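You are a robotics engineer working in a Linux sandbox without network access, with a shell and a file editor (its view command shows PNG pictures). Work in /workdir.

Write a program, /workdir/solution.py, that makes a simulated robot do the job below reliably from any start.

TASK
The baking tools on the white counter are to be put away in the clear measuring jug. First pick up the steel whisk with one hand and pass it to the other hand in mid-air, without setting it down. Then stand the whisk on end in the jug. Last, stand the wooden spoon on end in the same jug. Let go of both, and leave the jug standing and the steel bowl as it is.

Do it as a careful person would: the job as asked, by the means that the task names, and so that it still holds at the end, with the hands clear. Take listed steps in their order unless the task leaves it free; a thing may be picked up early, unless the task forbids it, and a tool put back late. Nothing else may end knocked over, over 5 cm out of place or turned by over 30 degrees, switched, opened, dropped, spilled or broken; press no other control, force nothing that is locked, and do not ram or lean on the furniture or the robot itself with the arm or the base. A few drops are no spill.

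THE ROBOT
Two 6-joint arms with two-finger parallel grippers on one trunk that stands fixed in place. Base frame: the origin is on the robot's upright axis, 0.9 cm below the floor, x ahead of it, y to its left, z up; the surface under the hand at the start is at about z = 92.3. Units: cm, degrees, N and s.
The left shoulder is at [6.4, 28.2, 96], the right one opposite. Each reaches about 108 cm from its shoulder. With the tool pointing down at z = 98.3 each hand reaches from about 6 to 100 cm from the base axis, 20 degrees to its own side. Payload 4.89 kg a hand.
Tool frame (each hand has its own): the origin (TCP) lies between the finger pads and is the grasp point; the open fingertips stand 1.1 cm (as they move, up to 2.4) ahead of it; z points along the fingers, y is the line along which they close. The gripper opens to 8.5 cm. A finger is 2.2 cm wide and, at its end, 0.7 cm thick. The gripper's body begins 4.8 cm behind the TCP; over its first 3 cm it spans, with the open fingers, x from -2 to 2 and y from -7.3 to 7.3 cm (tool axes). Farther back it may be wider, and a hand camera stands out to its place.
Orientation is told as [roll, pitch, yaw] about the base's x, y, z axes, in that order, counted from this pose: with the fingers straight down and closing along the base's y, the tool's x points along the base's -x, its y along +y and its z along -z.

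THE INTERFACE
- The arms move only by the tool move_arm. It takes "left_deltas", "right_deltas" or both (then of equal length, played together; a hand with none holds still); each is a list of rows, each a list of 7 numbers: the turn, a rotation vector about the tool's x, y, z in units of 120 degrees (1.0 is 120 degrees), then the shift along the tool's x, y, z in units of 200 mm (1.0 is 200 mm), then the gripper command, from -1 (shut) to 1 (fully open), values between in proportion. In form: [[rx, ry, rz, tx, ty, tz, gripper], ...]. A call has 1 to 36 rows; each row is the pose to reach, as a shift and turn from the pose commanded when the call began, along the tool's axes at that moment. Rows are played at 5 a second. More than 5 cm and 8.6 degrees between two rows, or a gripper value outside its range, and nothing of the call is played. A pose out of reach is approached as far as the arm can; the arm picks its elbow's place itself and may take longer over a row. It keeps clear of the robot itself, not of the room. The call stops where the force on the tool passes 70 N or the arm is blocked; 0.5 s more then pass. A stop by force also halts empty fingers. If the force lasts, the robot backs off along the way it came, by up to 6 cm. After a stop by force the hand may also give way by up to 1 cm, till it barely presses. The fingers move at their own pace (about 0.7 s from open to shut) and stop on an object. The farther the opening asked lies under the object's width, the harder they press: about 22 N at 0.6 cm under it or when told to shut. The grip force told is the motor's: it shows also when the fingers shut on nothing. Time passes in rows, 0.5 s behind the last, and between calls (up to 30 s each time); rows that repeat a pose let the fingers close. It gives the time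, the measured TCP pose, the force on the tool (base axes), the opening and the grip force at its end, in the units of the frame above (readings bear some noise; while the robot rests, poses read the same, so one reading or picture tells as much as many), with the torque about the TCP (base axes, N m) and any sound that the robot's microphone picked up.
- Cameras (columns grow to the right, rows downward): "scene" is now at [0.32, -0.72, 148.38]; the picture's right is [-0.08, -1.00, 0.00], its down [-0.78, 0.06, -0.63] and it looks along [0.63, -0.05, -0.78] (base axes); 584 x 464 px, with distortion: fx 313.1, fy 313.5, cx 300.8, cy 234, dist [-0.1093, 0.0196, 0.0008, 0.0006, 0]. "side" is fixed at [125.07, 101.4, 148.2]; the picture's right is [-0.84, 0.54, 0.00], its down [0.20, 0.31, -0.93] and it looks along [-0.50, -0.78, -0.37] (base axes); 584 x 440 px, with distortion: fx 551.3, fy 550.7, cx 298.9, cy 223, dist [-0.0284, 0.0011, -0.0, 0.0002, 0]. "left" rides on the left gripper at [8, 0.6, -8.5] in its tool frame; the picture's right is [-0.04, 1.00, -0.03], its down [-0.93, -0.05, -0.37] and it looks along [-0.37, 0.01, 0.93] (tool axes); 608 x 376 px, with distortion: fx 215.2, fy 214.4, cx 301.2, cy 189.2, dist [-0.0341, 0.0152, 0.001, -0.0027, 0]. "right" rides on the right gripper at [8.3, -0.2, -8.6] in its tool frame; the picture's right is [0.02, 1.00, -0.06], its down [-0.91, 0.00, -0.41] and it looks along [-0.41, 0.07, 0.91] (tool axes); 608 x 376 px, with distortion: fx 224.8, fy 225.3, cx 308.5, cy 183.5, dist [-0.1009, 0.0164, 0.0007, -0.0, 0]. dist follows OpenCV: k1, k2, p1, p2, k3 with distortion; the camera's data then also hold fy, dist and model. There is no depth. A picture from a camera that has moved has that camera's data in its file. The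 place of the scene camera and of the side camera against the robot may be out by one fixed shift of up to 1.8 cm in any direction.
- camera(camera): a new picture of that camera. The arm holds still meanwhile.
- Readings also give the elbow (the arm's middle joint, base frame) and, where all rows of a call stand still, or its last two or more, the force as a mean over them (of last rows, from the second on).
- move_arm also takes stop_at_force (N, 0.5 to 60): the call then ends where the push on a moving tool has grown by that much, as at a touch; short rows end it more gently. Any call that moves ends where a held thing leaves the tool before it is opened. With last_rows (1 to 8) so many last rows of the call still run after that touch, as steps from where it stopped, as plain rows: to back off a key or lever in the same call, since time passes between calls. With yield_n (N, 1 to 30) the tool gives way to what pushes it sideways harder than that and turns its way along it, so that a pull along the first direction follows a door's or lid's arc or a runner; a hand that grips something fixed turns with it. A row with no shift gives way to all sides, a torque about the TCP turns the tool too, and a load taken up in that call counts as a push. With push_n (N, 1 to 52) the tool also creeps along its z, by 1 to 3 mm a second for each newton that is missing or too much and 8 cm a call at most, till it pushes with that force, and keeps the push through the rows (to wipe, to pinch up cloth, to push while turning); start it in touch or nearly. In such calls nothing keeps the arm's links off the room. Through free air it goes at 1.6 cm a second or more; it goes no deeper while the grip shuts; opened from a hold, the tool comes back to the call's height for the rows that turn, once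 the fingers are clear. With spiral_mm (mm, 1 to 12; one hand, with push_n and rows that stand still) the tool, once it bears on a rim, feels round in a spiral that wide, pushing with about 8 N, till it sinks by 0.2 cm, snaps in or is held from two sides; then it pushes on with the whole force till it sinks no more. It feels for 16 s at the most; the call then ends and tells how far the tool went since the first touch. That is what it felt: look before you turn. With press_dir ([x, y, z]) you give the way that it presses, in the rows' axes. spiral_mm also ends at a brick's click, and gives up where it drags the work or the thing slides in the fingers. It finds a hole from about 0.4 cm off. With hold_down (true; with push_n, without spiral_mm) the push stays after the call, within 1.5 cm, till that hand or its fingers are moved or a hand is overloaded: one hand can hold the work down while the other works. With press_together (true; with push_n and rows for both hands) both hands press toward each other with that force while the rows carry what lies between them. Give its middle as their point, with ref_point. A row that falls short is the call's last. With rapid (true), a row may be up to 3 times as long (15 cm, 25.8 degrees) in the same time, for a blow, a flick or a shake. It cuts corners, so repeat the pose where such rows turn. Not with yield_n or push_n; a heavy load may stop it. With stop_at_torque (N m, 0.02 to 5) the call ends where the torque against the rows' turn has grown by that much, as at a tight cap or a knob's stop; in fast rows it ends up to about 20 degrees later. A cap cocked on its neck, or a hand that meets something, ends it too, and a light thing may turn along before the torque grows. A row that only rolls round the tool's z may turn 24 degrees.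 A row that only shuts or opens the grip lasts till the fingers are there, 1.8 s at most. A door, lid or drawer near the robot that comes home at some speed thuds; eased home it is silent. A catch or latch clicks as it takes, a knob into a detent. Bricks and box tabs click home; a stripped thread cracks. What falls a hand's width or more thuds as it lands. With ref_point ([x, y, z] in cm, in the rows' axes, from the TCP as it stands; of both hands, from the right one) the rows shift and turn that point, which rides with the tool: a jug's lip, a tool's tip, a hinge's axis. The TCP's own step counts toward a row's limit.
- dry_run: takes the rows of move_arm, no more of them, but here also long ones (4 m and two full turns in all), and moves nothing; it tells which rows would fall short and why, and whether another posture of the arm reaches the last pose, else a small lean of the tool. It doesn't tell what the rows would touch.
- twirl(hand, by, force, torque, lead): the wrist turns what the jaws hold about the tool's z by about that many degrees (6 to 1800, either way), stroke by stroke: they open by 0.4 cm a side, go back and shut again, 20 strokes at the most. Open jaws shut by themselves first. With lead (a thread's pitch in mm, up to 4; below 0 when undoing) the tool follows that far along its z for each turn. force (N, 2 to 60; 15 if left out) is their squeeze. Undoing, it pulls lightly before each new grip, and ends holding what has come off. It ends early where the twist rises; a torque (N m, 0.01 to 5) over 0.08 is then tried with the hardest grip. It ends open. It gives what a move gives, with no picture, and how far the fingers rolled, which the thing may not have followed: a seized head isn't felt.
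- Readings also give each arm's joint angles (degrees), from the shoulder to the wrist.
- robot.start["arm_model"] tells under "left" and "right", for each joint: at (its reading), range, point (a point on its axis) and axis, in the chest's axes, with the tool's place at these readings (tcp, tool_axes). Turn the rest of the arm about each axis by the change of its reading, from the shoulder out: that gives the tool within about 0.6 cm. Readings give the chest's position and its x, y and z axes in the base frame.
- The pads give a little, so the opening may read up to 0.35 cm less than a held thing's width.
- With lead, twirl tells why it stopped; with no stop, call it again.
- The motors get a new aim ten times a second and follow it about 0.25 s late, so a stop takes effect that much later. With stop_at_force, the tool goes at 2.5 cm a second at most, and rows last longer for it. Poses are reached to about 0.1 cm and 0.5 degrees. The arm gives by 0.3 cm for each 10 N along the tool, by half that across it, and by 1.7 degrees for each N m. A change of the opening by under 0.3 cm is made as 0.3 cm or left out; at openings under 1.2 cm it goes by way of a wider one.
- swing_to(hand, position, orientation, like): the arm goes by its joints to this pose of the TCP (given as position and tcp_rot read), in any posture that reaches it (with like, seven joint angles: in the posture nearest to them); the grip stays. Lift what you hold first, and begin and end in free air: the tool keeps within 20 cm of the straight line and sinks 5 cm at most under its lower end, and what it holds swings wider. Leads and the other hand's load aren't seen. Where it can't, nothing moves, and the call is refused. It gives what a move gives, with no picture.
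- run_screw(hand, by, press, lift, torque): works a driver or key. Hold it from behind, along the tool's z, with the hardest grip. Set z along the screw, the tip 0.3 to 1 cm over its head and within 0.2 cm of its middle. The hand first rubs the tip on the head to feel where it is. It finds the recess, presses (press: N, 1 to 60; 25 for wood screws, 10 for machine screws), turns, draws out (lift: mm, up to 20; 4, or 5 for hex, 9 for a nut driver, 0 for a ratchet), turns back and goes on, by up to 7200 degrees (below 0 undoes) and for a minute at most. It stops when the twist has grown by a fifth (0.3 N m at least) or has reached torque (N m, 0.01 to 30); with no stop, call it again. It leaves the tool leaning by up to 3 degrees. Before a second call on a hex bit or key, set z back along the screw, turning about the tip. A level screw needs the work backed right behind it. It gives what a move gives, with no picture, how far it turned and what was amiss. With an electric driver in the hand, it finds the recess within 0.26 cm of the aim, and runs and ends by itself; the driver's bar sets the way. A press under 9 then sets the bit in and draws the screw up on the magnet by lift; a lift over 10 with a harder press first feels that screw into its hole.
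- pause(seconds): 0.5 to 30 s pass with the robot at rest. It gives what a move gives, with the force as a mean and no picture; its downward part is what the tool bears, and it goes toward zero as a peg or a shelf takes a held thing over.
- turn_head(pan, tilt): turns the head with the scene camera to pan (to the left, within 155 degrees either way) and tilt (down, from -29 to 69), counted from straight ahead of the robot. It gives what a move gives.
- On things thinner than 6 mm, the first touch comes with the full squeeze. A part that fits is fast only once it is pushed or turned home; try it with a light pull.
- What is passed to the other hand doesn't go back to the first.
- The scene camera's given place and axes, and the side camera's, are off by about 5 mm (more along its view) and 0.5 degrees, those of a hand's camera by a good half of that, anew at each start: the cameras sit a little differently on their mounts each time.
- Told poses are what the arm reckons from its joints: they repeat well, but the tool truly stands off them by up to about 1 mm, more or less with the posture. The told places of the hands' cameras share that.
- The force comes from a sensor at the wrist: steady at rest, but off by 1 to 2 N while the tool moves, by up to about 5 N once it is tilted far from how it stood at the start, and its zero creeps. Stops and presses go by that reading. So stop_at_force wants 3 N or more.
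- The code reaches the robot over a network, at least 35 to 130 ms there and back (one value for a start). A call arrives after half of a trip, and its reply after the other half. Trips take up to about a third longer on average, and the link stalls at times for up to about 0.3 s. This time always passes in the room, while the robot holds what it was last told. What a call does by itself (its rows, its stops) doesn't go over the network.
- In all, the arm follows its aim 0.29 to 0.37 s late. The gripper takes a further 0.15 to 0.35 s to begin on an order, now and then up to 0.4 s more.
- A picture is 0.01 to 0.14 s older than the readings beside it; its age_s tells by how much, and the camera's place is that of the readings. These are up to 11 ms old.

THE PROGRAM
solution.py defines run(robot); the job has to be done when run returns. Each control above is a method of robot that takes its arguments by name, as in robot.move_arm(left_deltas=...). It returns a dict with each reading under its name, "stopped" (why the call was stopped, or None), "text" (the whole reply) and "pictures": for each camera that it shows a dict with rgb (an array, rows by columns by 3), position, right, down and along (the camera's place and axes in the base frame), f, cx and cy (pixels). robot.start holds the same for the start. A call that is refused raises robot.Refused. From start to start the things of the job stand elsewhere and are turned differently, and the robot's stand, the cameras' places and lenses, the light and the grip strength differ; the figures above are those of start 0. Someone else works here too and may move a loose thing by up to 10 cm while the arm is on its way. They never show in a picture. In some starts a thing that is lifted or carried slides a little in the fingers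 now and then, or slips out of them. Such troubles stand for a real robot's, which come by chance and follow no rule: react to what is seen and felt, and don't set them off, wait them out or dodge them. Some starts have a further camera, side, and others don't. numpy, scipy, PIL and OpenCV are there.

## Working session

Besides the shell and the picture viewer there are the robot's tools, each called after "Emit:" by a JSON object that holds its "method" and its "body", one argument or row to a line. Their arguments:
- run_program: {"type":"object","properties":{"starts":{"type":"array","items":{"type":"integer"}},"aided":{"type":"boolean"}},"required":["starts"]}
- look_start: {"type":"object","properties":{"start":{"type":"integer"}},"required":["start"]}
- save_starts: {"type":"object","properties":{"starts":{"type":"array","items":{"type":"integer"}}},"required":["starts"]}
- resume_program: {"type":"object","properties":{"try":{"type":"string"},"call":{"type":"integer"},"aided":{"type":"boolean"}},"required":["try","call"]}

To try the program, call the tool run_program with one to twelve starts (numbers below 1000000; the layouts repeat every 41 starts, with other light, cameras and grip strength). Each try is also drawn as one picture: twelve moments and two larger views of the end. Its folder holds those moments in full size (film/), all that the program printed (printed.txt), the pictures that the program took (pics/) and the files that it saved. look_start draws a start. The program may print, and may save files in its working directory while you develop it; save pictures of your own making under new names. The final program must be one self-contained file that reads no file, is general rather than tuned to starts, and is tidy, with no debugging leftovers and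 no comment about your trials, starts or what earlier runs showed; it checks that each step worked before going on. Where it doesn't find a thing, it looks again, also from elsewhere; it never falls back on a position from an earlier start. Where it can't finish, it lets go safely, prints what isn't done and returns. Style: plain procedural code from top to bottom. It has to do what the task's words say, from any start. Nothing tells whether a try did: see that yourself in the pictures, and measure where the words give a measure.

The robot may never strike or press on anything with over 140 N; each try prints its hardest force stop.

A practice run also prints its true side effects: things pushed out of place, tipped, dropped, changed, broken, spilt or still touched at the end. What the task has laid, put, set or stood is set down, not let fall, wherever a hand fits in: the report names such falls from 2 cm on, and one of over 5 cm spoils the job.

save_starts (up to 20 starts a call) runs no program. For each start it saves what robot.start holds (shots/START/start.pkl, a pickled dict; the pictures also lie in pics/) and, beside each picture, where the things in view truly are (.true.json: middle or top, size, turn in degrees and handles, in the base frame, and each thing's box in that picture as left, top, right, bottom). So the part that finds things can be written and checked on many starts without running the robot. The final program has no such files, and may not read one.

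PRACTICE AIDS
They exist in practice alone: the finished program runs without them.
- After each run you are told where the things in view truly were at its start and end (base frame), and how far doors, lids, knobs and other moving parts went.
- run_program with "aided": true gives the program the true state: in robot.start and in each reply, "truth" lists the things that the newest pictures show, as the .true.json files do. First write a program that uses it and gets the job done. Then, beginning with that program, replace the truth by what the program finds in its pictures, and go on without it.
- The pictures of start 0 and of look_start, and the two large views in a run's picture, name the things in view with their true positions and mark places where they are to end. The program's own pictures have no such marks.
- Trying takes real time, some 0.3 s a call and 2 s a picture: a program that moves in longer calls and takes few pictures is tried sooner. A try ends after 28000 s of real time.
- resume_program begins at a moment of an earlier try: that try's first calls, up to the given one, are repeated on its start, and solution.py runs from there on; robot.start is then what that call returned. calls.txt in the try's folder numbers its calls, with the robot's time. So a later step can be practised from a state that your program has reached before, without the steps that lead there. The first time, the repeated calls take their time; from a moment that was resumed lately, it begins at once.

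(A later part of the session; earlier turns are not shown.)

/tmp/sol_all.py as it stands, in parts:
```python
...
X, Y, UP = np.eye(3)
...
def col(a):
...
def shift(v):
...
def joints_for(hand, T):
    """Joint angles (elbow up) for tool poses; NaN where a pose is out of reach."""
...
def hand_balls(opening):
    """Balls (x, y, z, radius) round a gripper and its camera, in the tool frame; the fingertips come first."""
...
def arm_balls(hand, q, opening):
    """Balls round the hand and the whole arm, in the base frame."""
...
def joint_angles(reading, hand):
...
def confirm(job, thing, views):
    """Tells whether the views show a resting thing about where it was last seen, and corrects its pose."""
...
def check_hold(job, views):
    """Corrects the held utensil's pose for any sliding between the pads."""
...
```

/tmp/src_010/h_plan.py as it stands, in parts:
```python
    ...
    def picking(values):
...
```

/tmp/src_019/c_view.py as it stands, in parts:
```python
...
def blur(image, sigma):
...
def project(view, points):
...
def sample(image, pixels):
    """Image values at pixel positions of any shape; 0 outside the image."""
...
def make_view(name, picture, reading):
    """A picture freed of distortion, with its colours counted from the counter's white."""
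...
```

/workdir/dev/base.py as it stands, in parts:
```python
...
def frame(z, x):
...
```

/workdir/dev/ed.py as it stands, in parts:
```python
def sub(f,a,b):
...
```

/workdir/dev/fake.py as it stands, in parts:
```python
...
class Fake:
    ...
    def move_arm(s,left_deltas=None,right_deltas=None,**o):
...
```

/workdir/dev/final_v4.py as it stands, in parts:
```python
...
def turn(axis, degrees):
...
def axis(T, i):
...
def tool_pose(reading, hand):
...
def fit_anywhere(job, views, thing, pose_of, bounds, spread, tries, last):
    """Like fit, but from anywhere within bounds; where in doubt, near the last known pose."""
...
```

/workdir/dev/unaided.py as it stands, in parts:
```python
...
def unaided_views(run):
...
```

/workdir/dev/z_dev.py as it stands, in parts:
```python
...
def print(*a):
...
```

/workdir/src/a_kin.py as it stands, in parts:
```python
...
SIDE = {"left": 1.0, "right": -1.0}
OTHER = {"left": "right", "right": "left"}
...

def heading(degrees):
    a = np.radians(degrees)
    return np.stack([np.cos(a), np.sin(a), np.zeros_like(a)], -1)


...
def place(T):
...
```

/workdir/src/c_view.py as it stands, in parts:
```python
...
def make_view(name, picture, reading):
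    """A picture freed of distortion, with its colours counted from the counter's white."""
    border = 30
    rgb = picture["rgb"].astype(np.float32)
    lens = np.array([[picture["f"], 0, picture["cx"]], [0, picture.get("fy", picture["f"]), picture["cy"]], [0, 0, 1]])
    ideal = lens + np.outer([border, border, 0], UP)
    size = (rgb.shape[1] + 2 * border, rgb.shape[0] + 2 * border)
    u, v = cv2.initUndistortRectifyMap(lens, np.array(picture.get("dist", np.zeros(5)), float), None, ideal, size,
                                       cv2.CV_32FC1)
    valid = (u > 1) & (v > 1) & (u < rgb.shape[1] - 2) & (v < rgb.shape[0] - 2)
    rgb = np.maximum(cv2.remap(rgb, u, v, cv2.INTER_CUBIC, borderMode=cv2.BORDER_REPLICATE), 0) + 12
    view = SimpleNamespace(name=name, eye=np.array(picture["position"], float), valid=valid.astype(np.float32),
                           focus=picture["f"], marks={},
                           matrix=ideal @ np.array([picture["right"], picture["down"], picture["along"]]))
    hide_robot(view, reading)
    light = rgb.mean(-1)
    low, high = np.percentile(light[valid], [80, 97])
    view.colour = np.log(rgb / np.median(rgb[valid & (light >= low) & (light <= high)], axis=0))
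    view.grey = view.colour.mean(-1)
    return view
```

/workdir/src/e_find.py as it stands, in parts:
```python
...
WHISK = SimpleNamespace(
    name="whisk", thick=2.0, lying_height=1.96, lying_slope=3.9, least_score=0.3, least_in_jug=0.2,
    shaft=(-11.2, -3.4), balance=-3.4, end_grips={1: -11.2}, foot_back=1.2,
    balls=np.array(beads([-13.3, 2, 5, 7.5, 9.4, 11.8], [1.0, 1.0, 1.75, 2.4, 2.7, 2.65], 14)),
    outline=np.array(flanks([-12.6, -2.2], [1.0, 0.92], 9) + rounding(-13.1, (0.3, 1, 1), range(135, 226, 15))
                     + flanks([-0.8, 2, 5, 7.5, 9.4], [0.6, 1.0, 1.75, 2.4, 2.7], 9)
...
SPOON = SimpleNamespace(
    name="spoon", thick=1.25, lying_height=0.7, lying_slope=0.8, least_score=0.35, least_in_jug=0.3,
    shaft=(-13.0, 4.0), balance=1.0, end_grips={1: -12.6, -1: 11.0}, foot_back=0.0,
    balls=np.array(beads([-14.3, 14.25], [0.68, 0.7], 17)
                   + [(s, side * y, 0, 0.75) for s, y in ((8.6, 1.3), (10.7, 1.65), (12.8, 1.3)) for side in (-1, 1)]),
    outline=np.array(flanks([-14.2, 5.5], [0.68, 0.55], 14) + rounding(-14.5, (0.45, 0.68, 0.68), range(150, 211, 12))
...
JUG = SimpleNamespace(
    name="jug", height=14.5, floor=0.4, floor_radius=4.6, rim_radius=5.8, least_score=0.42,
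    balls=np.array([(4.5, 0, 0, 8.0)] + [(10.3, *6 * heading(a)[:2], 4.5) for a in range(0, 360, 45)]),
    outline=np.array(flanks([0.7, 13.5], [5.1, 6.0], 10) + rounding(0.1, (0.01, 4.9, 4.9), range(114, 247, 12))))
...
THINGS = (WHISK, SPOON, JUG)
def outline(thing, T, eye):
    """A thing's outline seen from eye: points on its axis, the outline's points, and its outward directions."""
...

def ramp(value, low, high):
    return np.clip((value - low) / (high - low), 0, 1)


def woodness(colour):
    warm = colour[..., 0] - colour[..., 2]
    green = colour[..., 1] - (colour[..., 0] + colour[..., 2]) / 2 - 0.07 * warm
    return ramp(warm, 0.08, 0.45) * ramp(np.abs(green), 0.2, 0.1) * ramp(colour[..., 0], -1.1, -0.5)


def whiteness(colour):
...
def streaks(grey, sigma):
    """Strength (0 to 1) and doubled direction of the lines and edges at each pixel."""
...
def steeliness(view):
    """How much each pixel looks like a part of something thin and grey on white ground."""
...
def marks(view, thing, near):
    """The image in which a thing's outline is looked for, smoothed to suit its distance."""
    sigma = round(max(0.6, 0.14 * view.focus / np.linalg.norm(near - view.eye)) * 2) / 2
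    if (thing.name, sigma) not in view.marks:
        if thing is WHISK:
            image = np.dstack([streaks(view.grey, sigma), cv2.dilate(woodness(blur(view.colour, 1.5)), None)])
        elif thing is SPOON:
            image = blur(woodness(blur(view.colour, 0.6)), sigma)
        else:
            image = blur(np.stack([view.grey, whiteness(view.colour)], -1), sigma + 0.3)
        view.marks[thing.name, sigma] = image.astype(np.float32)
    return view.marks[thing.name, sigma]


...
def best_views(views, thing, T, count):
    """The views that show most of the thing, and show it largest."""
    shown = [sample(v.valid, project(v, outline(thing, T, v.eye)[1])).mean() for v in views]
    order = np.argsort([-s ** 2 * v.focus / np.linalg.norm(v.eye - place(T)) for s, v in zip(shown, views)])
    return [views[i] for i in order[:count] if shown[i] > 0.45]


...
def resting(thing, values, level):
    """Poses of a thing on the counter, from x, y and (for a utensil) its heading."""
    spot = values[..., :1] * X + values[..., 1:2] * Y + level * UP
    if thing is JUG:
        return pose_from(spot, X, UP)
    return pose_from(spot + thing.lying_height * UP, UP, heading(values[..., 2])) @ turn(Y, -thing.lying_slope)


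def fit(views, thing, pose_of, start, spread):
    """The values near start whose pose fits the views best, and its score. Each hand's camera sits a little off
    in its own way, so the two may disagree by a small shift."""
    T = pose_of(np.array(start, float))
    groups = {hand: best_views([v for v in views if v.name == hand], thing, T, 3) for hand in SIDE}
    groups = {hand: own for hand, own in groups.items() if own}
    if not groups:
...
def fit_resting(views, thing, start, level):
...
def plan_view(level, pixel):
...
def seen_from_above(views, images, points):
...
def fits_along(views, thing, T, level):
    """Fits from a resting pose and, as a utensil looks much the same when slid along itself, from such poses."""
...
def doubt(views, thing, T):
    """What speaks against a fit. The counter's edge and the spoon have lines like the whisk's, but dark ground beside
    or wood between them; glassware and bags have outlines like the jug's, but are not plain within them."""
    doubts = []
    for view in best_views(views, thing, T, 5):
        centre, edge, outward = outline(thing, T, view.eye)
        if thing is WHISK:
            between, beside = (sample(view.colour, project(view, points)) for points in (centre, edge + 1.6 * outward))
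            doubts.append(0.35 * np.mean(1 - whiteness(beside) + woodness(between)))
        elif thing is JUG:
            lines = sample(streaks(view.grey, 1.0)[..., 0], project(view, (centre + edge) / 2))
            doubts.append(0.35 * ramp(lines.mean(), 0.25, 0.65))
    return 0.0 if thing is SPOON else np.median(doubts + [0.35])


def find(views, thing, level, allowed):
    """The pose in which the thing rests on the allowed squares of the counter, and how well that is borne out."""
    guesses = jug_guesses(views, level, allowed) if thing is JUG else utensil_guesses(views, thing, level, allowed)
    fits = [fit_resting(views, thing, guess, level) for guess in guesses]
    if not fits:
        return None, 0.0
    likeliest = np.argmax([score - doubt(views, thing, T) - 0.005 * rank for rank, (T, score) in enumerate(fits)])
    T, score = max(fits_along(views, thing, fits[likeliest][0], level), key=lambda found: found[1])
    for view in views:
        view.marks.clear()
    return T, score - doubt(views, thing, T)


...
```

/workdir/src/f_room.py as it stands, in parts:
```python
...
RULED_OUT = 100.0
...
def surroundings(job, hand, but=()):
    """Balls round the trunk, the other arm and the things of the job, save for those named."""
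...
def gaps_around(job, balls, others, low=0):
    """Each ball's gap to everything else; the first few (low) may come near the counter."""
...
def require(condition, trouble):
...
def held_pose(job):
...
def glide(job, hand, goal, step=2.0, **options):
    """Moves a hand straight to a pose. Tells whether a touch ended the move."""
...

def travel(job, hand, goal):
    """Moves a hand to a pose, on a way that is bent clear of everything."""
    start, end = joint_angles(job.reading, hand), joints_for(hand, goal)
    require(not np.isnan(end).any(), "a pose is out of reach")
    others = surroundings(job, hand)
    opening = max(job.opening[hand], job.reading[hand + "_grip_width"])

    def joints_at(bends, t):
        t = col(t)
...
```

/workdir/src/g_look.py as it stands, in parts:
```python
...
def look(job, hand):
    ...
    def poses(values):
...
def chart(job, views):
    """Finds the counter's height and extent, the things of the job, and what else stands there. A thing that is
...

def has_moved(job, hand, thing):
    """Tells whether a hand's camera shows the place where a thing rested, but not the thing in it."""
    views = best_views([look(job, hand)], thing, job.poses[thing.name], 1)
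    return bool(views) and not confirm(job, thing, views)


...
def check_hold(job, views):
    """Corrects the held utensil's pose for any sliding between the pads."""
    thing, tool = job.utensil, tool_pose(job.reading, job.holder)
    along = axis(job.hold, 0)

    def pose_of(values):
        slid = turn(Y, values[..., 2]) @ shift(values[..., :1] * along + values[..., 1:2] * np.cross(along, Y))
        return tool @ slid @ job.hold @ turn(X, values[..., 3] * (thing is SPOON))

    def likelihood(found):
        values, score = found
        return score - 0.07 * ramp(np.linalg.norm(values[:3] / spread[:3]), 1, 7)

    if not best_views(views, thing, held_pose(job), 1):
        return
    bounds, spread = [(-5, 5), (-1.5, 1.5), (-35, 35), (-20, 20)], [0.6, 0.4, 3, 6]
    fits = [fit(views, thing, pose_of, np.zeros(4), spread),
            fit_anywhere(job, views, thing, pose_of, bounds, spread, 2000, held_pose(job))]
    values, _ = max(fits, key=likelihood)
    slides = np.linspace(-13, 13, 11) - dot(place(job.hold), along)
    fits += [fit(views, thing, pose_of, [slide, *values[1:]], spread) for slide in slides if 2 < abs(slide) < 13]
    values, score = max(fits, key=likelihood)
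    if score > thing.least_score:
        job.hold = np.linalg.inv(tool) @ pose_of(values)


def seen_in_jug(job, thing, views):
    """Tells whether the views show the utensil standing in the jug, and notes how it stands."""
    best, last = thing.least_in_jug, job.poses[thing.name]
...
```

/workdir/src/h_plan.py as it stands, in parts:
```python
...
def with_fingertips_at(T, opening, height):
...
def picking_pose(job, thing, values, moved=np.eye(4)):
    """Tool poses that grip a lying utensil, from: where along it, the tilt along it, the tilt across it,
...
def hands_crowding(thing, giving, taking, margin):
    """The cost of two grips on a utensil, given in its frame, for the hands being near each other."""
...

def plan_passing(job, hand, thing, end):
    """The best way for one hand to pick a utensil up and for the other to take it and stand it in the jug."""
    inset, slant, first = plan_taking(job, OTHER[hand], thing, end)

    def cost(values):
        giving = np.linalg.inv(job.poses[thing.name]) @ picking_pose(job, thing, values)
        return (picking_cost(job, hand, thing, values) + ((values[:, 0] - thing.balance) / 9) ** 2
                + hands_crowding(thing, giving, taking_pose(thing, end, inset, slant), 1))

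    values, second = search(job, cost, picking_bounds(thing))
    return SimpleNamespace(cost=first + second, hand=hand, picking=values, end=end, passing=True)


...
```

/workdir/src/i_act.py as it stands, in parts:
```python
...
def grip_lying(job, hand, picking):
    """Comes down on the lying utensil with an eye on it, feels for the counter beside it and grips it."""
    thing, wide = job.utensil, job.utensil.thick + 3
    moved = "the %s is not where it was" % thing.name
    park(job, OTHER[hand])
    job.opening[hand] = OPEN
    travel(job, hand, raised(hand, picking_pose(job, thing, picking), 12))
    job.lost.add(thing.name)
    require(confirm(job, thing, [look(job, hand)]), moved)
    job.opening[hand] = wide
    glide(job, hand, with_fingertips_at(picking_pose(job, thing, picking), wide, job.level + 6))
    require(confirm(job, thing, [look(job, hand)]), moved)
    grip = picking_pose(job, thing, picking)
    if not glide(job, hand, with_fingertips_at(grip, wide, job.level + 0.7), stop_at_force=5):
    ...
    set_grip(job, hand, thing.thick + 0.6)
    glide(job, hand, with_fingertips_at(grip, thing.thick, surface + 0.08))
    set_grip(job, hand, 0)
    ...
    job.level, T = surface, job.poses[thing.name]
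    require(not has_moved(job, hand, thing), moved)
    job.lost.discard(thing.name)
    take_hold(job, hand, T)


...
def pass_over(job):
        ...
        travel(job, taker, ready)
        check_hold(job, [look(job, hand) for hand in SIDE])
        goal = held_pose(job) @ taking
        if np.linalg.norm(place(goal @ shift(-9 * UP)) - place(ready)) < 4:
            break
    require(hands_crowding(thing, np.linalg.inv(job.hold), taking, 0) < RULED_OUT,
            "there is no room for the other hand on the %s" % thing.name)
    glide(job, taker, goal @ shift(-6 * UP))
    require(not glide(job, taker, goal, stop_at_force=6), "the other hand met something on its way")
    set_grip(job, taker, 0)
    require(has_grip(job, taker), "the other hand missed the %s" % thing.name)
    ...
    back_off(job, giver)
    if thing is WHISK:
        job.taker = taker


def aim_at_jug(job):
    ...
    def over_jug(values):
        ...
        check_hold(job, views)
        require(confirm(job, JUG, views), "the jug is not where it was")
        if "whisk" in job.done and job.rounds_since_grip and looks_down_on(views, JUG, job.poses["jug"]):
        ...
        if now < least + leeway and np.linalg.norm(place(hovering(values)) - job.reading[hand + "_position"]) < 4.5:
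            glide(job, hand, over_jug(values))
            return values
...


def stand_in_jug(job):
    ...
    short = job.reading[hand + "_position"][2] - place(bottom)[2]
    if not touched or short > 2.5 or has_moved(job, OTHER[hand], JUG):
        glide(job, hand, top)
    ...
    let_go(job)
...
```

```bash
cd /workdir && cat > /tmp/e.py <<'EOF'
from ed import *
# overexposure
sub('c_view.py', '''    """A picture freed of distortion, with its colours counted from the counter's white."""''',
 '''    """A picture freed of distortion, with its colours counted from the counter's white. Its glare tells, from
    0 to 1, which colours are overexposed."""''')
sub('c_view.py', '''focus=picture["f"], marks={},''', '''focus=picture["f"], marks={}, glare=blur(ramp(rgb - 12, 240, 252), 1.0),''')
sub('e_find.py', '''def ramp(value, low, high):
    return np.clip((value - low) / (high - low), 0, 1)


''', '')
sub('a_kin.py', '''def heading(degrees):''', '''def ramp(value, low, high):
    return np.clip((value - low) / (high - low), 0, 1)


def heading(degrees):''')
sub('e_find.py', '''def woodness(colour):
    warm = colour[..., 0] - colour[..., 2]
    green = colour[..., 1] - (colour[..., 0] + colour[..., 2]) / 2 - 0.07 * warm
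    return ramp(warm, 0.08, 0.45) * ramp(np.abs(green), 0.2, 0.1) * ramp(colour[..., 0], -1.1, -0.5)
''', '''def woodness(view, sigma):
    """How much each pixel looks like wood, which is paler and yellower where it is overexposed."""
    colour, pale = blur(view.colour, sigma), 0.6 * view.glare[..., 0] + 1.8 * view.glare[..., 1]
    warm = colour[..., 0] - colour[..., 2]
    green = colour[..., 1] - (colour[..., 0] + colour[..., 2]) / 2 - (0.07 + 0.15 * pale) * warm
    return ramp((1 + pale) * warm, 0.08, 0.45) * ramp(np.abs(green), 0.2, 0.1) * ramp(colour[..., 0], -1.1, -0.5)
''')
sub('e_find.py', 'woodness(blur(view.colour, 1.5))', 'woodness(view, 1.5)')
sub('e_find.py', 'woodness(blur(view.colour, 0.6))', 'woodness(view, 0.6)')
sub('e_find.py', '''    if thing is SPOON:
        images = [woodness(v.colour) for v in views]
    else:
        images = [steeliness(v) for v in views]
    plan = seen_from_above(views, images, points)
''', '''    plan = seen_from_above(views, [woodness(v, 0.3) if thing is SPOON else steeliness(v) for v in views], points)
''')
sub('e_find.py', '''            between, beside = (sample(view.colour, project(view, points)) for points in (centre, edge + 1.6 * outward))
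            doubts.append(0.35 * np.mean(1 - whiteness(beside) + woodness(between)))
''', '''            beside = sample(view.colour, project(view, edge + 1.6 * outward))
            doubts.append(0.35 * np.mean(1 - whiteness(beside) + sample(woodness(view, 0.3), project(view, centre))))
''')
sub('e_find.py', '''    """The views that show most of the thing, and show it largest."""
    shown = [sample(v.valid, project(v, outline(thing, T, v.eye)[1])).mean() for v in views]
''', '''    """The views that show most of the thing, and show it largest. The clear jug does not show in full glare."""
    shown = []
    for view in views:
        pixels = project(view, outline(thing, T, view.eye)[1])
        blank = thing is JUG and sample(view.glare, pixels).min(-1).mean() > 0.6
        shown.append(0.0 if blank else sample(view.valid, pixels).mean())
''')
# has_moved takes views
sub('g_look.py', '''def has_moved(job, hand, thing):
    """Tells whether a hand's camera shows the place where a thing rested, but not the thing in it."""
    views = best_views([look(job, hand)], thing, job.poses[thing.name], 1)
''', '''def has_moved(job, thing, views):
    """Tells whether the views show the place where a thing rested, but not the thing in it."""
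    views = best_views(views, thing, job.poses[thing.name], len(views))
''')
sub('i_act.py', 'has_moved(job, hand, thing)', 'has_moved(job, thing, [look(job, hand)])')
sub('i_act.py', 'has_moved(job, OTHER[hand], JUG)', 'has_moved(job, JUG, [look(job, OTHER[hand])])')
EOF
PYTHONPATH=dev python3 /tmp/e.py && cat > dev/glare.py <<'EOF'
import sys;sys.path.insert(0,'/workdir/dev')
from unaided import *
from multiprocessing import Pool
def one(run):
    f='/workdir/runs/%s/dev.pkl'%run
    if os.path.exists(f):
        L=pickle.load(open(f,'rb'));V=[make_view(e['cam'],e['pic'],e['reading']) for e in L[:36]]
    else: V=unaided_views(run)[:40]
    job=SimpleNamespace(poses={},lost={t.name for t in THINGS},done=set());chart(job,V[:16]);o='%s lost %s'%(run,job.lost or '-')
    for h in SIDE:
        own=[v for v in V[:16] if v.name==h][2::2];T=job.poses['spoon']
        far=job.top&(np.linalg.norm(plan_view(job.level,1.0)-place(T),axis=-1)>24)&(np.linalg.norm(plan_view(job.level,1.0)-place(T),axis=-1)<45)
        o+=' | %s spoon %.2f false %.2f'%(h[0],fits_along(own,SPOON,T,job.level)[0][1],find(own,SPOON,job.level,far)[1])
    J=[]
    for v in V:
        px=project(v,outline(JUG,job.poses['jug'],v.eye)[1])
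        if sample(v.valid,px).mean()>0.8:
            g=sample(v.glare,px).min(-1).mean();k=v.glare;v.glare=0*k;J.append((g,fits_along([v],JUG,job.poses['jug'],job.level)[0][1]));v.glare=k
    if '458' in run: o+='\n   '+' '.join('%s %.2f'%(v.file[:3],fit_resting([v],SPOON,[59.8,-28.9,-165],job.level)[1]) for v in V[30:40])
    return o,J
if __name__=='__main__':
    R=Pool(2).map(one,sys.argv[1:],1);J=np.array(sum((r[1] for r in R),[]))
    for r in R: print(r[0])
    for a in np.arange(0,1,0.1):
        s=J[(J[:,0]>=a)&(J[:,0]<a+0.1001),1]
        if len(s): print('glare %.1f n %d jug score'%(a,len(s)),np.percentile(s,[0,25,50,100]).round(2))
EOF
OMP_NUM_THREADS=1 timeout 570 python3 dev/glare.py 030_start458 025_start308 025_start310 020_start255 018_start240 020_start236 021_start259 019_start247 025_start268 030_start452
```

```text
030_start458 lost - | l spoon 0.84 false 0.28 | r spoon 0.81 false 0.35
   104 0.73 108 0.93 110 0.74 112 0.69 115 0.92 118 0.94 121 0.77 123 0.88 126 0.84 128 0.87
025_start308 lost - | l spoon 0.76 false 0.25 | r spoon 0.73 false 0.31
025_start310 lost - | l spoon 0.69 false 0.32 | r spoon 0.76 false 0.29
020_start255 lost - | l spoon 0.63 false 0.18 | r spoon 0.61 false 0.27
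018_start240 lost - | l spoon 0.69 false 0.26 | r spoon 0.63 false 0.25
020_start236 lost - | l spoon 0.71 false 0.20 | r spoon 0.94 false 0.31
021_start259 lost - | l spoon 0.55 false 0.20 | r spoon 0.77 false 0.23
019_start247 lost - | l spoon 0.50 false 0.28 | r spoon 0.72 false 0.29
025_start268 lost - | l spoon 0.49 false 0.26 | r spoon 0.72 false 0.27
030_start452 lost - | l spoon 0.79 false 0.20 | r spoon 0.85 false 0.35
glare 0.0 n 138 jug score [0.38 0.69 0.78 0.96]
glare 0.1 n 17 jug score [0.36 0.53 0.61 0.8 ]
glare 0.2 n 8 jug score [0.48 0.64 0.73 0.87]
glare 0.3 n 12 jug score [0.39 0.69 0.76 0.89]
glare 0.4 n 10 jug score [0.25 0.36 0.46 0.81]
glare 0.5 n 2 jug score [0.66 0.68 0.71 0.75]
glare 0.7 n 1 jug score [0.13 0.13 0.13 0.13]
glare 0.8 n 6 jug score [0.02 0.06 0.13 0.34]
glare 0.9 n 2 jug score [0.02 0.05 0.07 0.12]
```

```bash
cd /workdir && cat > /tmp/e.py <<'EOF'
from ed import *
sub('e_find.py', '''    """What speaks against a fit. The counter's edge and the spoon have lines like the whisk's, but dark ground beside
    or wood between them; glassware and bags have outlines like the jug's, but are not plain within them."""''',
'''    """What speaks against a fit. Glassware and bags have outlines like the jug's, but are not plain within them. The
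    counter's edge is a line like a utensil's, but has dark ground beside it. The whisk has no wood in it."""''')
s=open('src/e_find.py').read()
a=s.index("        if thing is WHISK:\n            beside");b=s.index("def find(")
s=s[:a]+'''        if thing is JUG:
            lines = sample(streaks(view.grey, 1.0)[..., 0], project(view, (centre + edge) / 2))
            doubts.append(ramp(lines.mean(), 0.25, 0.65))
        else:
            beside = sample(view.colour, project(view, edge + 1.6 * outward))
            wood = sample(woodness(view, 0.3), project(view, centre)) if thing is WHISK else 0
            doubts.append(np.mean(1 - whiteness(beside) + wood))
    return 0.35 * np.median(doubts + [1])


'''+s[b:]
open('src/e_find.py','w').write(s)
sub('f_room.py', '''def travel(job, hand, goal):''', '''def feel_way(job, hand, goal):
    """Moves a hand gently to a pose close to other things; it should touch none of them."""
    require(not glide(job, hand, goal, stop_at_force=6), "the %s hand met something on its way" % hand)


def travel(job, hand, goal):''')
sub('h_plan.py', '''def plan_passing(''', '''def has_room_to_take(job, taking):
    """Tells whether the free hand can come straight to a grip on the held utensil, given in the utensil's frame."""
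    giver, taker = job.holder, OTHER[job.holder]
    q = joints_for(taker, held_pose(job) @ taking @ shift(-col([0, 3, 6, 9]) * UP))
    if np.isnan(q).any() or hands_crowding(job.utensil, np.linalg.inv(job.hold), taking, 0) >= RULED_OUT:
        return False
    other_arm = arm_balls(giver, joint_angles(job.reading, giver), 0)[len(hand_balls(0)):]
    others = np.concatenate([surroundings(job, taker, but=[giver]), other_arm])
    return gaps_around(job, arm_balls(taker, q, job.opening[taker]), others).min() > 1


def plan_passing(''')
sub('i_act.py', '''        check_hold(job, [look(job, hand) for hand in SIDE])
        goal''', '''        check_hold(job, [look(job, hand) for hand in SIDE])
        require(has_room_to_take(job, taking), "there is no room for the other hand to take the %s" % thing.name)
        goal''')
sub('i_act.py', '''    require(hands_crowding(thing, np.linalg.inv(job.hold), taking, 0) < RULED_OUT,
            "there is no room for the other hand on the %s" % thing.name)
    glide(job, taker, goal @ shift(-6 * UP))
    require(not glide(job, taker, goal, stop_at_force=6), "the other hand met something on its way")
''', '''    feel_way(job, taker, goal @ shift(-6 * UP))
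    feel_way(job, taker, goal)
''')
sub('i_act.py', '''    glide(job, hand, with_fingertips_at(picking_pose(job, thing, picking), wide, job.level + 6))''',
 '''    feel_way(job, hand, with_fingertips_at(picking_pose(job, thing, picking), wide, job.level + 6))''')
sub('i_act.py', '''            glide(job, hand, over_jug(values))''', '''            feel_way(job, hand, over_jug(values))''')
sub('i_act.py', '''        require(confirm(job, JUG, views), "the jug is not where it was")''', '''        require(not has_moved(job, JUG, views), "the jug is not where it was")''')
sub('i_act.py', '''feels for the counter beside it and grips it."""''', '''feels for the counter beside it and grips it. A hand
    that is tilted across the thin spoon rests its lower finger on the counter, so that the upper one gets round."""''')
sub('i_act.py', '''    glide(job, hand, with_fingertips_at(grip, thing.thick, surface + 0.08))''', '''    sunk = 0.3 * ramp(abs(picking[2]), 8, 18) * (thing is SPOON)
    glide(job, hand, with_fingertips_at(grip, thing.thick, surface + 0.08 - sunk))''')
EOF
PYTHONPATH=dev python3 /tmp/e.py && awk 'length>120' src/*.py; cat > solution.py <<'EOF'
def run(robot):
    def go(z, width, n):
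        s = robot.move_arm(right_deltas=[[0, 0, 0, 0, 0, z / 20, 2 * width / 8.5 - 1]] * n)
        print(z, width, [s[k] for k in ("right_position", "right_ft_force", "right_grip_width")], (s["stopped"] or "")[:60])
    go(0.3 / 0.82, 1.85, 3); go(0, 0, 5); go(-3, 0, 5)
EOF
```

```text
(no output)
```

Emit:
{"method": "resume_program", "body": {
  "try": "030_start453",
  "call": 85
}}

```text
start 453: the program ran to its end; ended at 176 s after 3 calls; force stops 0; side effects: wood spoon is still touched; picture: runs/036_start453/film.png
truly, at the start (base frame, cm): whisk middle [81.4, -1.1, 94.2], turned 31.0 degrees; jug top [96.3, 18.6, 91.9], turned 49.0 degrees; wooden spoon middle [103.0, -6.5, 92.3], turned 91.0 degrees; candy-striped tree ornament middle [70.7, 13.0, 100.3], turned 169.0 degrees
truly, at the end (base frame, cm): whisk middle [93.6, 20.6, 104.5], turned -41.0 degrees; jug top [95.9, 18.6, 91.9], turned 44.0 degrees; wooden spoon middle [102.4, -8.0, 94.7], turned 91.0 degrees; steel mixing bowl middle [130.5, -26.0, 97.8], turned 15.0 degrees; measuring jug middle [96.9, 19.6, 98.8], turned 44.0 degrees; top peninsula drawer middle [86.4, 13.9, 77.2], slid to 0.0 (shut 0.0, open 38.0); candy-striped tree ornament middle [70.7, 13.0, 100.3], turned 169.0 degrees
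truly, parts that move: top peninsula drawer slides from 0 (shut) to 380 (open) mm: 0 at the start, 0 to 0 on the way, 0 at the end
0.36585365853658536 1.85 [[102.49, -14.55, 94.51], [-0.4, -0.6, 1.4], 1.83] 
0 0 [[102.48, -14.46, 94.41], [0.1, 1.0, 0.7], 1.23] 
-3 0 [[101.64, -15.95, 96.8], [0.3, 1.1, -2.4], 1.23]
```

```bash
cd /workdir && cp dev/final_v4.py solution.py && cat > dev/wide.py <<'EOF'
import sys;sys.path.insert(0,'/workdir/dev')
from load import *
from multiprocessing import Pool
def one(d):
    L=pickle.load(open(d,'rb'));O=[]
    for a,b in zip(L,L[1:]):
        if a['who'] and a['who']==b['who'] and a['who'][-1] in('pass_over','aim_at_jug') and b['n']==a['n']+1 and a['job']['holder']:
            j=a['job'];th=WHISK if j['utensil']=='whisk' else SPOON
            V=[make_view(e['cam'],e['pic'],e['reading']) for e in (a,b)];H=j['hold'];along=axis(H,0);tool=tool_pose(a['reading'],j['holder'])
            job=SimpleNamespace(random=np.random.default_rng(0))
            def pose_of(x): return tool@turn(Y,x[...,2])@shift(x[...,:1]*along+x[...,1:2]*np.cross(along,Y))@H@turn(X,x[...,3]*(th is SPOON))
            sp=[.6,.4,3,6];t=max(fit(V,th,pose_of,np.zeros(4),sp)[1],fit_anywhere(job,V,th,pose_of,[(-5,5),(-1.5,1.5),(-35,35),(-20,20)],sp,2000,tool@H)[1])
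            f=max(fit_anywhere(job,V,th,pose_of,[(-6,6),(-2.5,2.5),r,(-20,20)],sp,3000,tool@H)[1] for r in ((-100,-40),(40,100)))
            O.append((th.name,t,f,d[14:-8],a['n']))
    return O
if __name__=='__main__':
    O=sum(Pool(2).map(one,sorted(glob.glob('/workdir/runs/02*/dev.pkl')),1),[])
    for n in ('whisk','spoon'):
        M=np.array([o[1:3] for o in O if o[0]==n]);print(n,len(M),'true',np.percentile(M[:,0],[0,2,10,50]).round(2),'false',np.percentile(M[:,1],[50,90,98,100]).round(2))
    print([(o[0],round(o[1],2),round(o[2],2),o[3],o[4]) for o in O if o[1]-o[2]<0.1])
EOF
OMP_NUM_THREADS=1 timeout 570 python3 dev/wide.py
```

```text
whisk 97 true [0.37 0.4  0.47 0.57] false [0.18 0.26 0.33 0.43]
spoon 96 true [0.   0.39 0.58 0.8 ] false [0.33 0.4  0.63 0.76]
[('whisk', 0.42, 0.34, '020_start253', 50), ('spoon', 0.42, 0.33, '024_start308', 99), ('spoon', 0.0, 0.28, '025_start268', 109), ('whisk', 0.41, 0.43, '029_start412', 50), ('spoon', 0.77, 0.76, '029_start440', 100)]
```

```bash
cd /workdir && cat > /tmp/e.py <<'EOF'
from ed import *
sub('g_look.py', '''    """Corrects the held utensil's pose for any sliding between the pads."""''', '''    """Corrects the held utensil's pose for any sliding between the pads; a wide swing has to show clearly."""''')
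sub('g_look.py', '''    values, score = max(fits, key=likelihood)
    if score > thing.least_score:
''', '''    values, score = max(fits, key=likelihood)
    bounds = [(-6, 6), (-2.5, 2.5), (-100, 100), (-20, 20)]
    swung = fit_anywhere(job, views, thing, pose_of, bounds, spread, 8000, held_pose(job))
    if swung[1] > max(score, thing.least_score) + 0.15:
        values, score = swung
    if score > thing.least_score:
''')
EOF
PYTHONPATH=dev python3 /tmp/e.py && awk 'length>120' src/*.py; (OMP_NUM_THREADS=1 timeout 550 python3 /tmp/r452.py | cut -c1-150 & OMP_NUM_THREADS=1 HOOK=/tmp/hook4.py timeout 500 python3 -u dev/fake.py 13 > /tmp/f1.txt 2>&1; wait); bash dev/fsum.sh /tmp/f1.txt 6 | cut -c1-200; tail -3 /tmp/f1.txt | cut -c1-200; sed -n 1,30p dev/evalfind.py | cut -c1-200
```

```text
[86.49  0.29 93.05] [-0.5  -0.86  0.01]
[-7.87 -0.    0.43] [-0.97  0.   -0.22]
[229, 230] [ 4.74  2.36 68.26  5.57] 0.72 views 1 check_hold -> [-6.92 -0.    9.79] [-0.58 -0.    0.81]
[238, 239] [ 4.66  1.3  66.92  1.64] 0.85 views 1 check_hold -> [-6.51  0.   10.39] [-0.59  0.    0.81]
[243, 244] [ 4.46  1.79 67.01  2.52] 0.69 views 1 check_hold -> [-6.78 -0.   10.  ] [-0.59 -0.    0.81]
40 of 40
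23/13  w l e1 slTrue [ -3. -12. -3. 0.] c1000001.2 s[-3.4 -10.6 -2.6 0.7] c1.1 s[3.8 -0.8 -72.8 -0.5 7.2 12 -4.1 -37 -8.5 0.6] c8.4 
1/13 rows 641 calls 80 cpu 11 worst (0.3, 0, 'left', [104.0, 18.0, 116.0, 1.0], ['let_go:1452', 'back_off:1297', 'glide:766']) 
15/13 rows 543 calls 71 cpu 13 worst (0.0, 1, 'right', [95.0, 5.0, 107.0, 1.0], ['let_go:1452', 'back_off:1297', 'glide:766']) 
31/13 rows 529 calls 70 cpu 12 worst (0.2, 0, 'right', [99.0, 1.0, 107.0, 1.0], ['let_go:1452', 'back_off:1297', 'glide:766']) 
Done: the whisk stands in the jug.
Done: the spoon stands in the jug.

import sys,time;sys.path.insert(0,'/workdir/dev')
from pics import *
from multiprocessing import Pool
cv2.setNumThreads(1)
def all_surveys(): return surveys()+sorted(os.path.dirname(f) for f in glob.glob('/workdir/runs/*/dev.pkl'))
def load_survey(d):
    if os.path.exists(d+'/log.pkl'):
        V,T,L=survey_views(d);return [v for v in V if v.name!='scene'],T
    L=pickle.load(open(d+'/dev.pkl','rb'))[:16];T={}
    for e in L: T.update(e['truth'])
    return [make_view(e['cam'],e['pic'],e['reading']) for e in L],T
def lying(th,T,z):
    if th is JUG: return resting(JUG,np.array(T['jug']['top'][:2]),z)
    t=T['whisk' if th is WHISK else 'wooden spoon'];a=t['yaw']+(1.8 if th is WHISK else 0);c=np.array(t['handles'][0])+hd(a)*(8 if th is WHISK else 6)
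    return resting(th,np.array([c[0],c[1],a]),z)
def one(d):
    V,T=load_survey(d);z=T['whisk']['foot_top_z'][0];sq=plan_view(z,1.0)
    top=counter_top(V,z)&(np.minimum(*(np.linalg.norm(sq-foot(h),axis=-1) for h in SIDE))<116);o='%-6s'%d[14:].replace('_start','/')[1:];t=time.time()
    for th in [TH[n] for n in os.environ.get('TH','whisk spoon jug').split()]:
        U=lying(th,T,z);F,s=find(V,th,z,top);e=np.linalg.norm(carry(F,th.balls[:,:3])-carry(U,th.balls[:,:3]),axis=1).max()
        _,b=find(V,th,z,top&(np.linalg.norm(sq-place(U),axis=-1)>(25 if th is not JUG else 12)))
        o+=' %s%.2f(%.2f)%s'%(th.name[0],s,b,' ERR%.1f'%e if e>1.5 else '')
    return o.replace('0.','.')
if __name__=='__main__':
    D=[d for d in all_surveys() if len(sys.argv)<2 or any(d.endswith(a) or a+'_' in d for a in sys.argv[1:])]
    with Pool(2) as p: R=p.map(one,D,1)
    for i in range(0,len(R),4): print(' | '.join(R[i:i+4]))
```

```bash
cd /workdir && ls && wc -l src/*.py && cat dev/build.sh && ls tries 2>/dev/null | tail -5
```

```text
data
dev
pics
runs
shots
solution.py
src
start0
  131 src/a_kin.py
   43 src/b_body.py
   64 src/c_view.py
   79 src/d_map.py
  283 src/e_find.py
  207 src/f_room.py
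  227 src/g_look.py
  238 src/h_plan.py
  233 src/i_act.py
   35 src/j_run.py
 1540 total
#!/bin/bash
# build.sh [dev|final] [extra]
cd /workdir; cat src/*.py > solution.py
if [ "$1" != final ]; then cat dev/z_dev.py >> solution.py; [ -n "$2" ] && echo -e "$2" >> solution.py; fi
python3 -c "import ast;ast.parse(open('solution.py').read())" && wc -l solution.py
```

```bash
cd /workdir && cat src/i_act.py
```

```text
# ---------------------------------------------------------------- the steps of the job

def park(job, hand):
    q = np.array([-15 - 0.6 * SIDE[hand] * job.ahead, -8, 72, 64, 90, 0])
    if np.abs(q - joint_angles(job.reading, hand)).max() > 3:
        travel(job, hand, arm_at(hand, q)[0])


def rise(job):
    for hand in SIDE:
        T = tool_pose(job.reading, hand)
        glide(job, hand, raised(hand, T, max(ARM_FOOT[2] + 33 - place(T)[2], 1)), 4.0)


def stand_clear(job):
    for hand in SIDE:
        park(job, hand)


def back_off(job, hand, step=2.0):
    """Draws a hand straight back along its fingers, to where it has most room."""
    poses = tool_pose(job.reading, hand) @ shift(-col(np.arange(10)) * UP)
    glide(job, hand, poses[strain(job, hand, poses, job.opening[hand], surroundings(job, hand)).argmin()], step)


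def grip_lying(job, hand, picking):
    """Comes down on the lying utensil with an eye on it, feels for the counter beside it and grips it. A hand
    that is tilted across the thin spoon rests its lower finger on the counter, so that the upper one gets round."""
    thing, wide = job.utensil, job.utensil.thick + 3
    moved = "the %s is not where it was" % thing.name
    park(job, OTHER[hand])
    job.opening[hand] = OPEN
    travel(job, hand, raised(hand, picking_pose(job, thing, picking), 12))
    job.lost.add(thing.name)
    require(confirm(job, thing, [look(job, hand)]), moved)
    job.opening[hand] = wide
    feel_way(job, hand, with_fingertips_at(picking_pose(job, thing, picking), wide, job.level + 6))
    require(confirm(job, thing, [look(job, hand)]), moved)
    grip = picking_pose(job, thing, picking)
    if not glide(job, hand, with_fingertips_at(grip, wide, job.level + 0.7), stop_at_force=5):
        glide(job, hand, with_fingertips_at(grip, wide, job.level - 2), 0.15, stop_at_force=4)
    surface = fingertip_height(tool_pose(job.reading, hand), wide)
    require(-1.8 < surface - job.level < 0.7 * thing.thick, "the fingers did not come down on the counter")
    glide(job, hand, with_fingertips_at(grip, wide, surface + 0.35))
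    set_grip(job, hand, thing.thick + 0.6)
    sunk = 0.3 * ramp(abs(picking[2]), 8, 18) * (thing is SPOON)
    glide(job, hand, with_fingertips_at(grip, thing.thick, surface + 0.08 - sunk))
    set_grip(job, hand, 0)
    require(abs(job.reading[hand + "_grip_width"] - thing.thick + 0.1) < 0.45, "the fingers missed the %s" % thing.name)
    job.level, T = surface, job.poses[thing.name]
    require(not has_moved(job, thing, [look(job, hand)]), moved)
    job.lost.discard(thing.name)
    take_hold(job, hand, T)


def lift(job):
    """Lifts the gripped utensil off the counter; slantwise where that keeps it clear of things and in reach."""
    thing, hand = job.utensil, job.holder
    grip, others = tool_pose(job.reading, hand), surroundings(job, hand)

    def lifted(values, t):
        return shift(t * (values[..., :1] * X + values[..., 1:] * Y + 8 * UP)) @ grip

    def cost(values):
        return np.linalg.norm(values, axis=-1) / 2 + sum(
            strain(job, hand, T, thing.thick, others, moved_balls(T @ job.hold, thing.balls), len(thing.balls) + 4)
            for T in (lifted(values, t) for t in (0.25, 0.5, 0.75, 1)))

    glide(job, hand, lifted(search(job, cost, [(-10, 10), (-10, 10)], 250)[0], 1))


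def slide_nearer(job):
    """Slides the utensil to where the other hand can pick it up; it does not leave the counter."""
    job.lost.add(job.utensil.name)
    hand, picking, moved = plan_slide(job, job.utensil)
    grip_lying(job, hand, picking)
    grip = tool_pose(job.reading, hand)
    play(job, hand, paced(lambda t: moved(t) @ grip, 1.0), stop_at_force=8)
    let_go(job)


def pass_over(job):
    """Passes the held utensil to the other hand, in the air."""
    thing, giver, taker = job.utensil, job.holder, OTHER[job.holder]
    if job.rounds_since_grip:
        across = axis(tool_pose(job.reading, giver), 1)
        check_hold(job, [look_from(job, taker, [place(held_pose(job))], 38, UP + [across, -across]), look(job, giver)])
    giving, taking = plan_meeting(job)
    park(job, taker)
    travel(job, giver, giving)
    job.opening[taker] = thing.thick + 4
    for _ in range(3):
        ready = held_pose(job) @ taking @ shift(-9 * UP)
        travel(job, taker, ready)
        check_hold(job, [look(job, hand) for hand in SIDE])
        require(has_room_to_take(job, taking), "there is no room for the other hand to take the %s" % thing.name)
        goal = held_pose(job) @ taking
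        if np.linalg.norm(place(goal @ shift(-9 * UP)) - place(ready)) < 4:
            break
    feel_way(job, taker, goal @ shift(-6 * UP))
    feel_way(job, taker, goal)
    set_grip(job, taker, 0)
    require(has_grip(job, taker), "the other hand missed the %s" % thing.name)
    take_hold(job, taker, held_pose(job))
    set_grip(job, giver, thing.thick + 2.5)
    back_off(job, giver)
    if thing is WHISK:
        job.taker = taker


def aim_at_jug(job):
    """Brings the held utensil over the jug and looks at both. Gives the values for pose_in_jug and way_out."""
    thing, hand, end = job.utensil, job.holder, job.plan.end

    def cost(values):
        return standing_cost(job, hand, thing, end, job.hold, values)

    def over_jug(values):
        T = pose_in_jug(job, thing, end, values)
        return shift(way_out(T, end, values[5])) @ T @ np.linalg.inv(job.hold)

    def hovering(values):
        heights = np.arange(5)
        poses = raised(hand, over_jug(values), col(heights))
        others, load = surroundings(job, hand, but=[OTHER[hand]]), moved_balls(poses @ job.hold, thing.balls)
        return poses[np.argmin(strain(job, hand, poses, thing.thick, others, load) - 0.15 * heights)]

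    def adjusted(values):
        spread = np.array([8, 0.8, 0.8, 12, 0.4, 0.3])
        close = np.clip([values - spread, values + spread], *np.transpose(STANDING_BOUNDS)).T
        return search(job, lambda new: cost(new) + 0.5 * np.linalg.norm((new - values) / spread, axis=-1), close, 500)

    for leeway in (4, 10, 25):
        park(job, OTHER[hand])
        values, least = search(job, cost, STANDING_BOUNDS, 6000)
        require(least < RULED_OUT, "there is no way into the jug")
        travel(job, hand, hovering(values))
        later = pose_in_jug(job, thing, end, values) @ np.linalg.inv(job.hold) @ shift(-col([0, 9]) * UP)
        lane = np.nan_to_num(arm_balls(hand, joints_for(hand, later), OPEN).reshape(-1, 4))
        targets = [place(job.poses["jug"]) + 5 * UP, place(held_pose(job)) - 3 * UP]
        across = unit(axis(later[0], 1) * [1, 1, 0])
        views = [look_from(job, OTHER[hand], targets, 38, UP + [across, -across], lane), look(job, hand)]
        check_hold(job, views)
        require(not has_moved(job, JUG, views), "the jug is not where it was")
        if "whisk" in job.done and job.rounds_since_grip and looks_down_on(views, JUG, job.poses["jug"]):
            seen_in_jug(job, WHISK, views)
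        values, now = adjusted(values)
        if now < least + leeway and np.linalg.norm(place(hovering(values)) - job.reading[hand + "_position"]) < 4.5:
            feel_way(job, hand, over_jug(values))
            return values
    raise RuntimeError("the %s does not come to rest over the jug" % thing.name)


def stand_in_jug(job):
    """Lowers the held utensil to the jug's floor, leans it to the rim and lets go."""
    thing, hand, end = job.utensil, job.holder, job.plan.end
    values = aim_at_jug(job)
    top, T = tool_pose(job.reading, hand), pose_in_jug(job, thing, end, values)
    bottom = T @ np.linalg.inv(job.hold)
    touched = (glide(job, hand, shift(0.1 * (place(top) - place(bottom))) @ bottom, stop_at_force=3.5)
               or glide(job, hand, shift(-3 * UP) @ bottom, 0.22, stop_at_force=3))
    short = job.reading[hand + "_position"][2] - place(bottom)[2]
    if not touched or short > 2.5 or has_moved(job, JUG, [look(job, OTHER[hand])]):
        glide(job, hand, top)
        raise RuntimeError("the %s did not come down on the jug's floor" % thing.name)
    values[4] = JUG.rim_radius - 1.1
    leaning = shift((short + 0.1) * UP) @ pose_in_jug(job, thing, end, values) @ np.linalg.inv(job.hold)
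    if not np.isnan(joints_for(hand, leaning)).any():
        glide(job, hand, leaning, 0.5, stop_at_force=4)
    let_go(job)


def let_go(job):
    thing, hand = job.utensil, job.holder
    leave_hold(job)
    set_grip(job, hand, job.reading[hand + "_grip_width"] + 0.8)
    set_grip(job, hand, thing.thick + 3)
    back_off(job, hand, 1.0)


def free_hands(job):
    """Opens any hand that holds nothing, and draws it back from whatever is close to it."""
    for hand in SIDE:
        if hand != job.holder:
            if job.opening[hand] == 0:
                set_grip(job, hand, min(job.reading[hand + "_grip_width"] + 3, OPEN))
            balls = moved_balls(tool_pose(job.reading, hand), hand_balls(job.opening[hand]))
            if gaps_around(job, balls, surroundings(job, hand)).min() < 2:
                back_off(job, hand)


def lay_down(job):
    """Lays the held utensil on a free part of the counter."""
    thing, hand = job.utensil, job.holder
    park(job, OTHER[hand])
    others = surroundings(job, hand)

    def tool_at(values, height):
        return resting(thing, values, job.level + height) @ turn(X, values[..., 3]) @ np.linalg.inv(job.hold)

    def cost(values):
        load = moved_balls(tool_at(values, 6) @ job.hold, thing.balls)
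        return (strain(job, hand, tool_at(values, 6), thing.thick, others, load) + 3 * exposure(job, load)
                + strain(job, hand, tool_at(values, 1), thing.thick + 3, others, low=4))

    values, least = search(job, cost, [(25, 105), (-60, 90), (-200, 200), (-200, 200)], 4000)
    require(least < RULED_OUT, "there is no room to lay the %s down" % thing.name)
    travel(job, hand, tool_at(values, 6))
    require(glide(job, hand, tool_at(values, -2), 0.4, stop_at_force=4), "the counter was not felt")
    let_go(job)


def put_away(job):
    """Takes the next utensil from where it now is, lying or held, into the jug."""
    if "jug" in job.lost:
        seek(job, JUG)
    if job.holder is None:
        job.utensil = SPOON if "whisk" in job.done else WHISK
        if job.rounds_since_grip == 4:
            survey(job)
        if job.utensil.name in job.lost:
            stand_clear(job)
            seek(job, job.utensil)
        job.plan = plan_for(job, job.utensil)
        if job.plan.cost >= RULED_OUT:
            return slide_nearer(job)
        grip_lying(job, job.plan.hand, job.plan.picking)
        lift(job)
    if job.plan.passing and job.holder == job.plan.hand:
        pass_over(job)
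    stand_in_jug(job)
```

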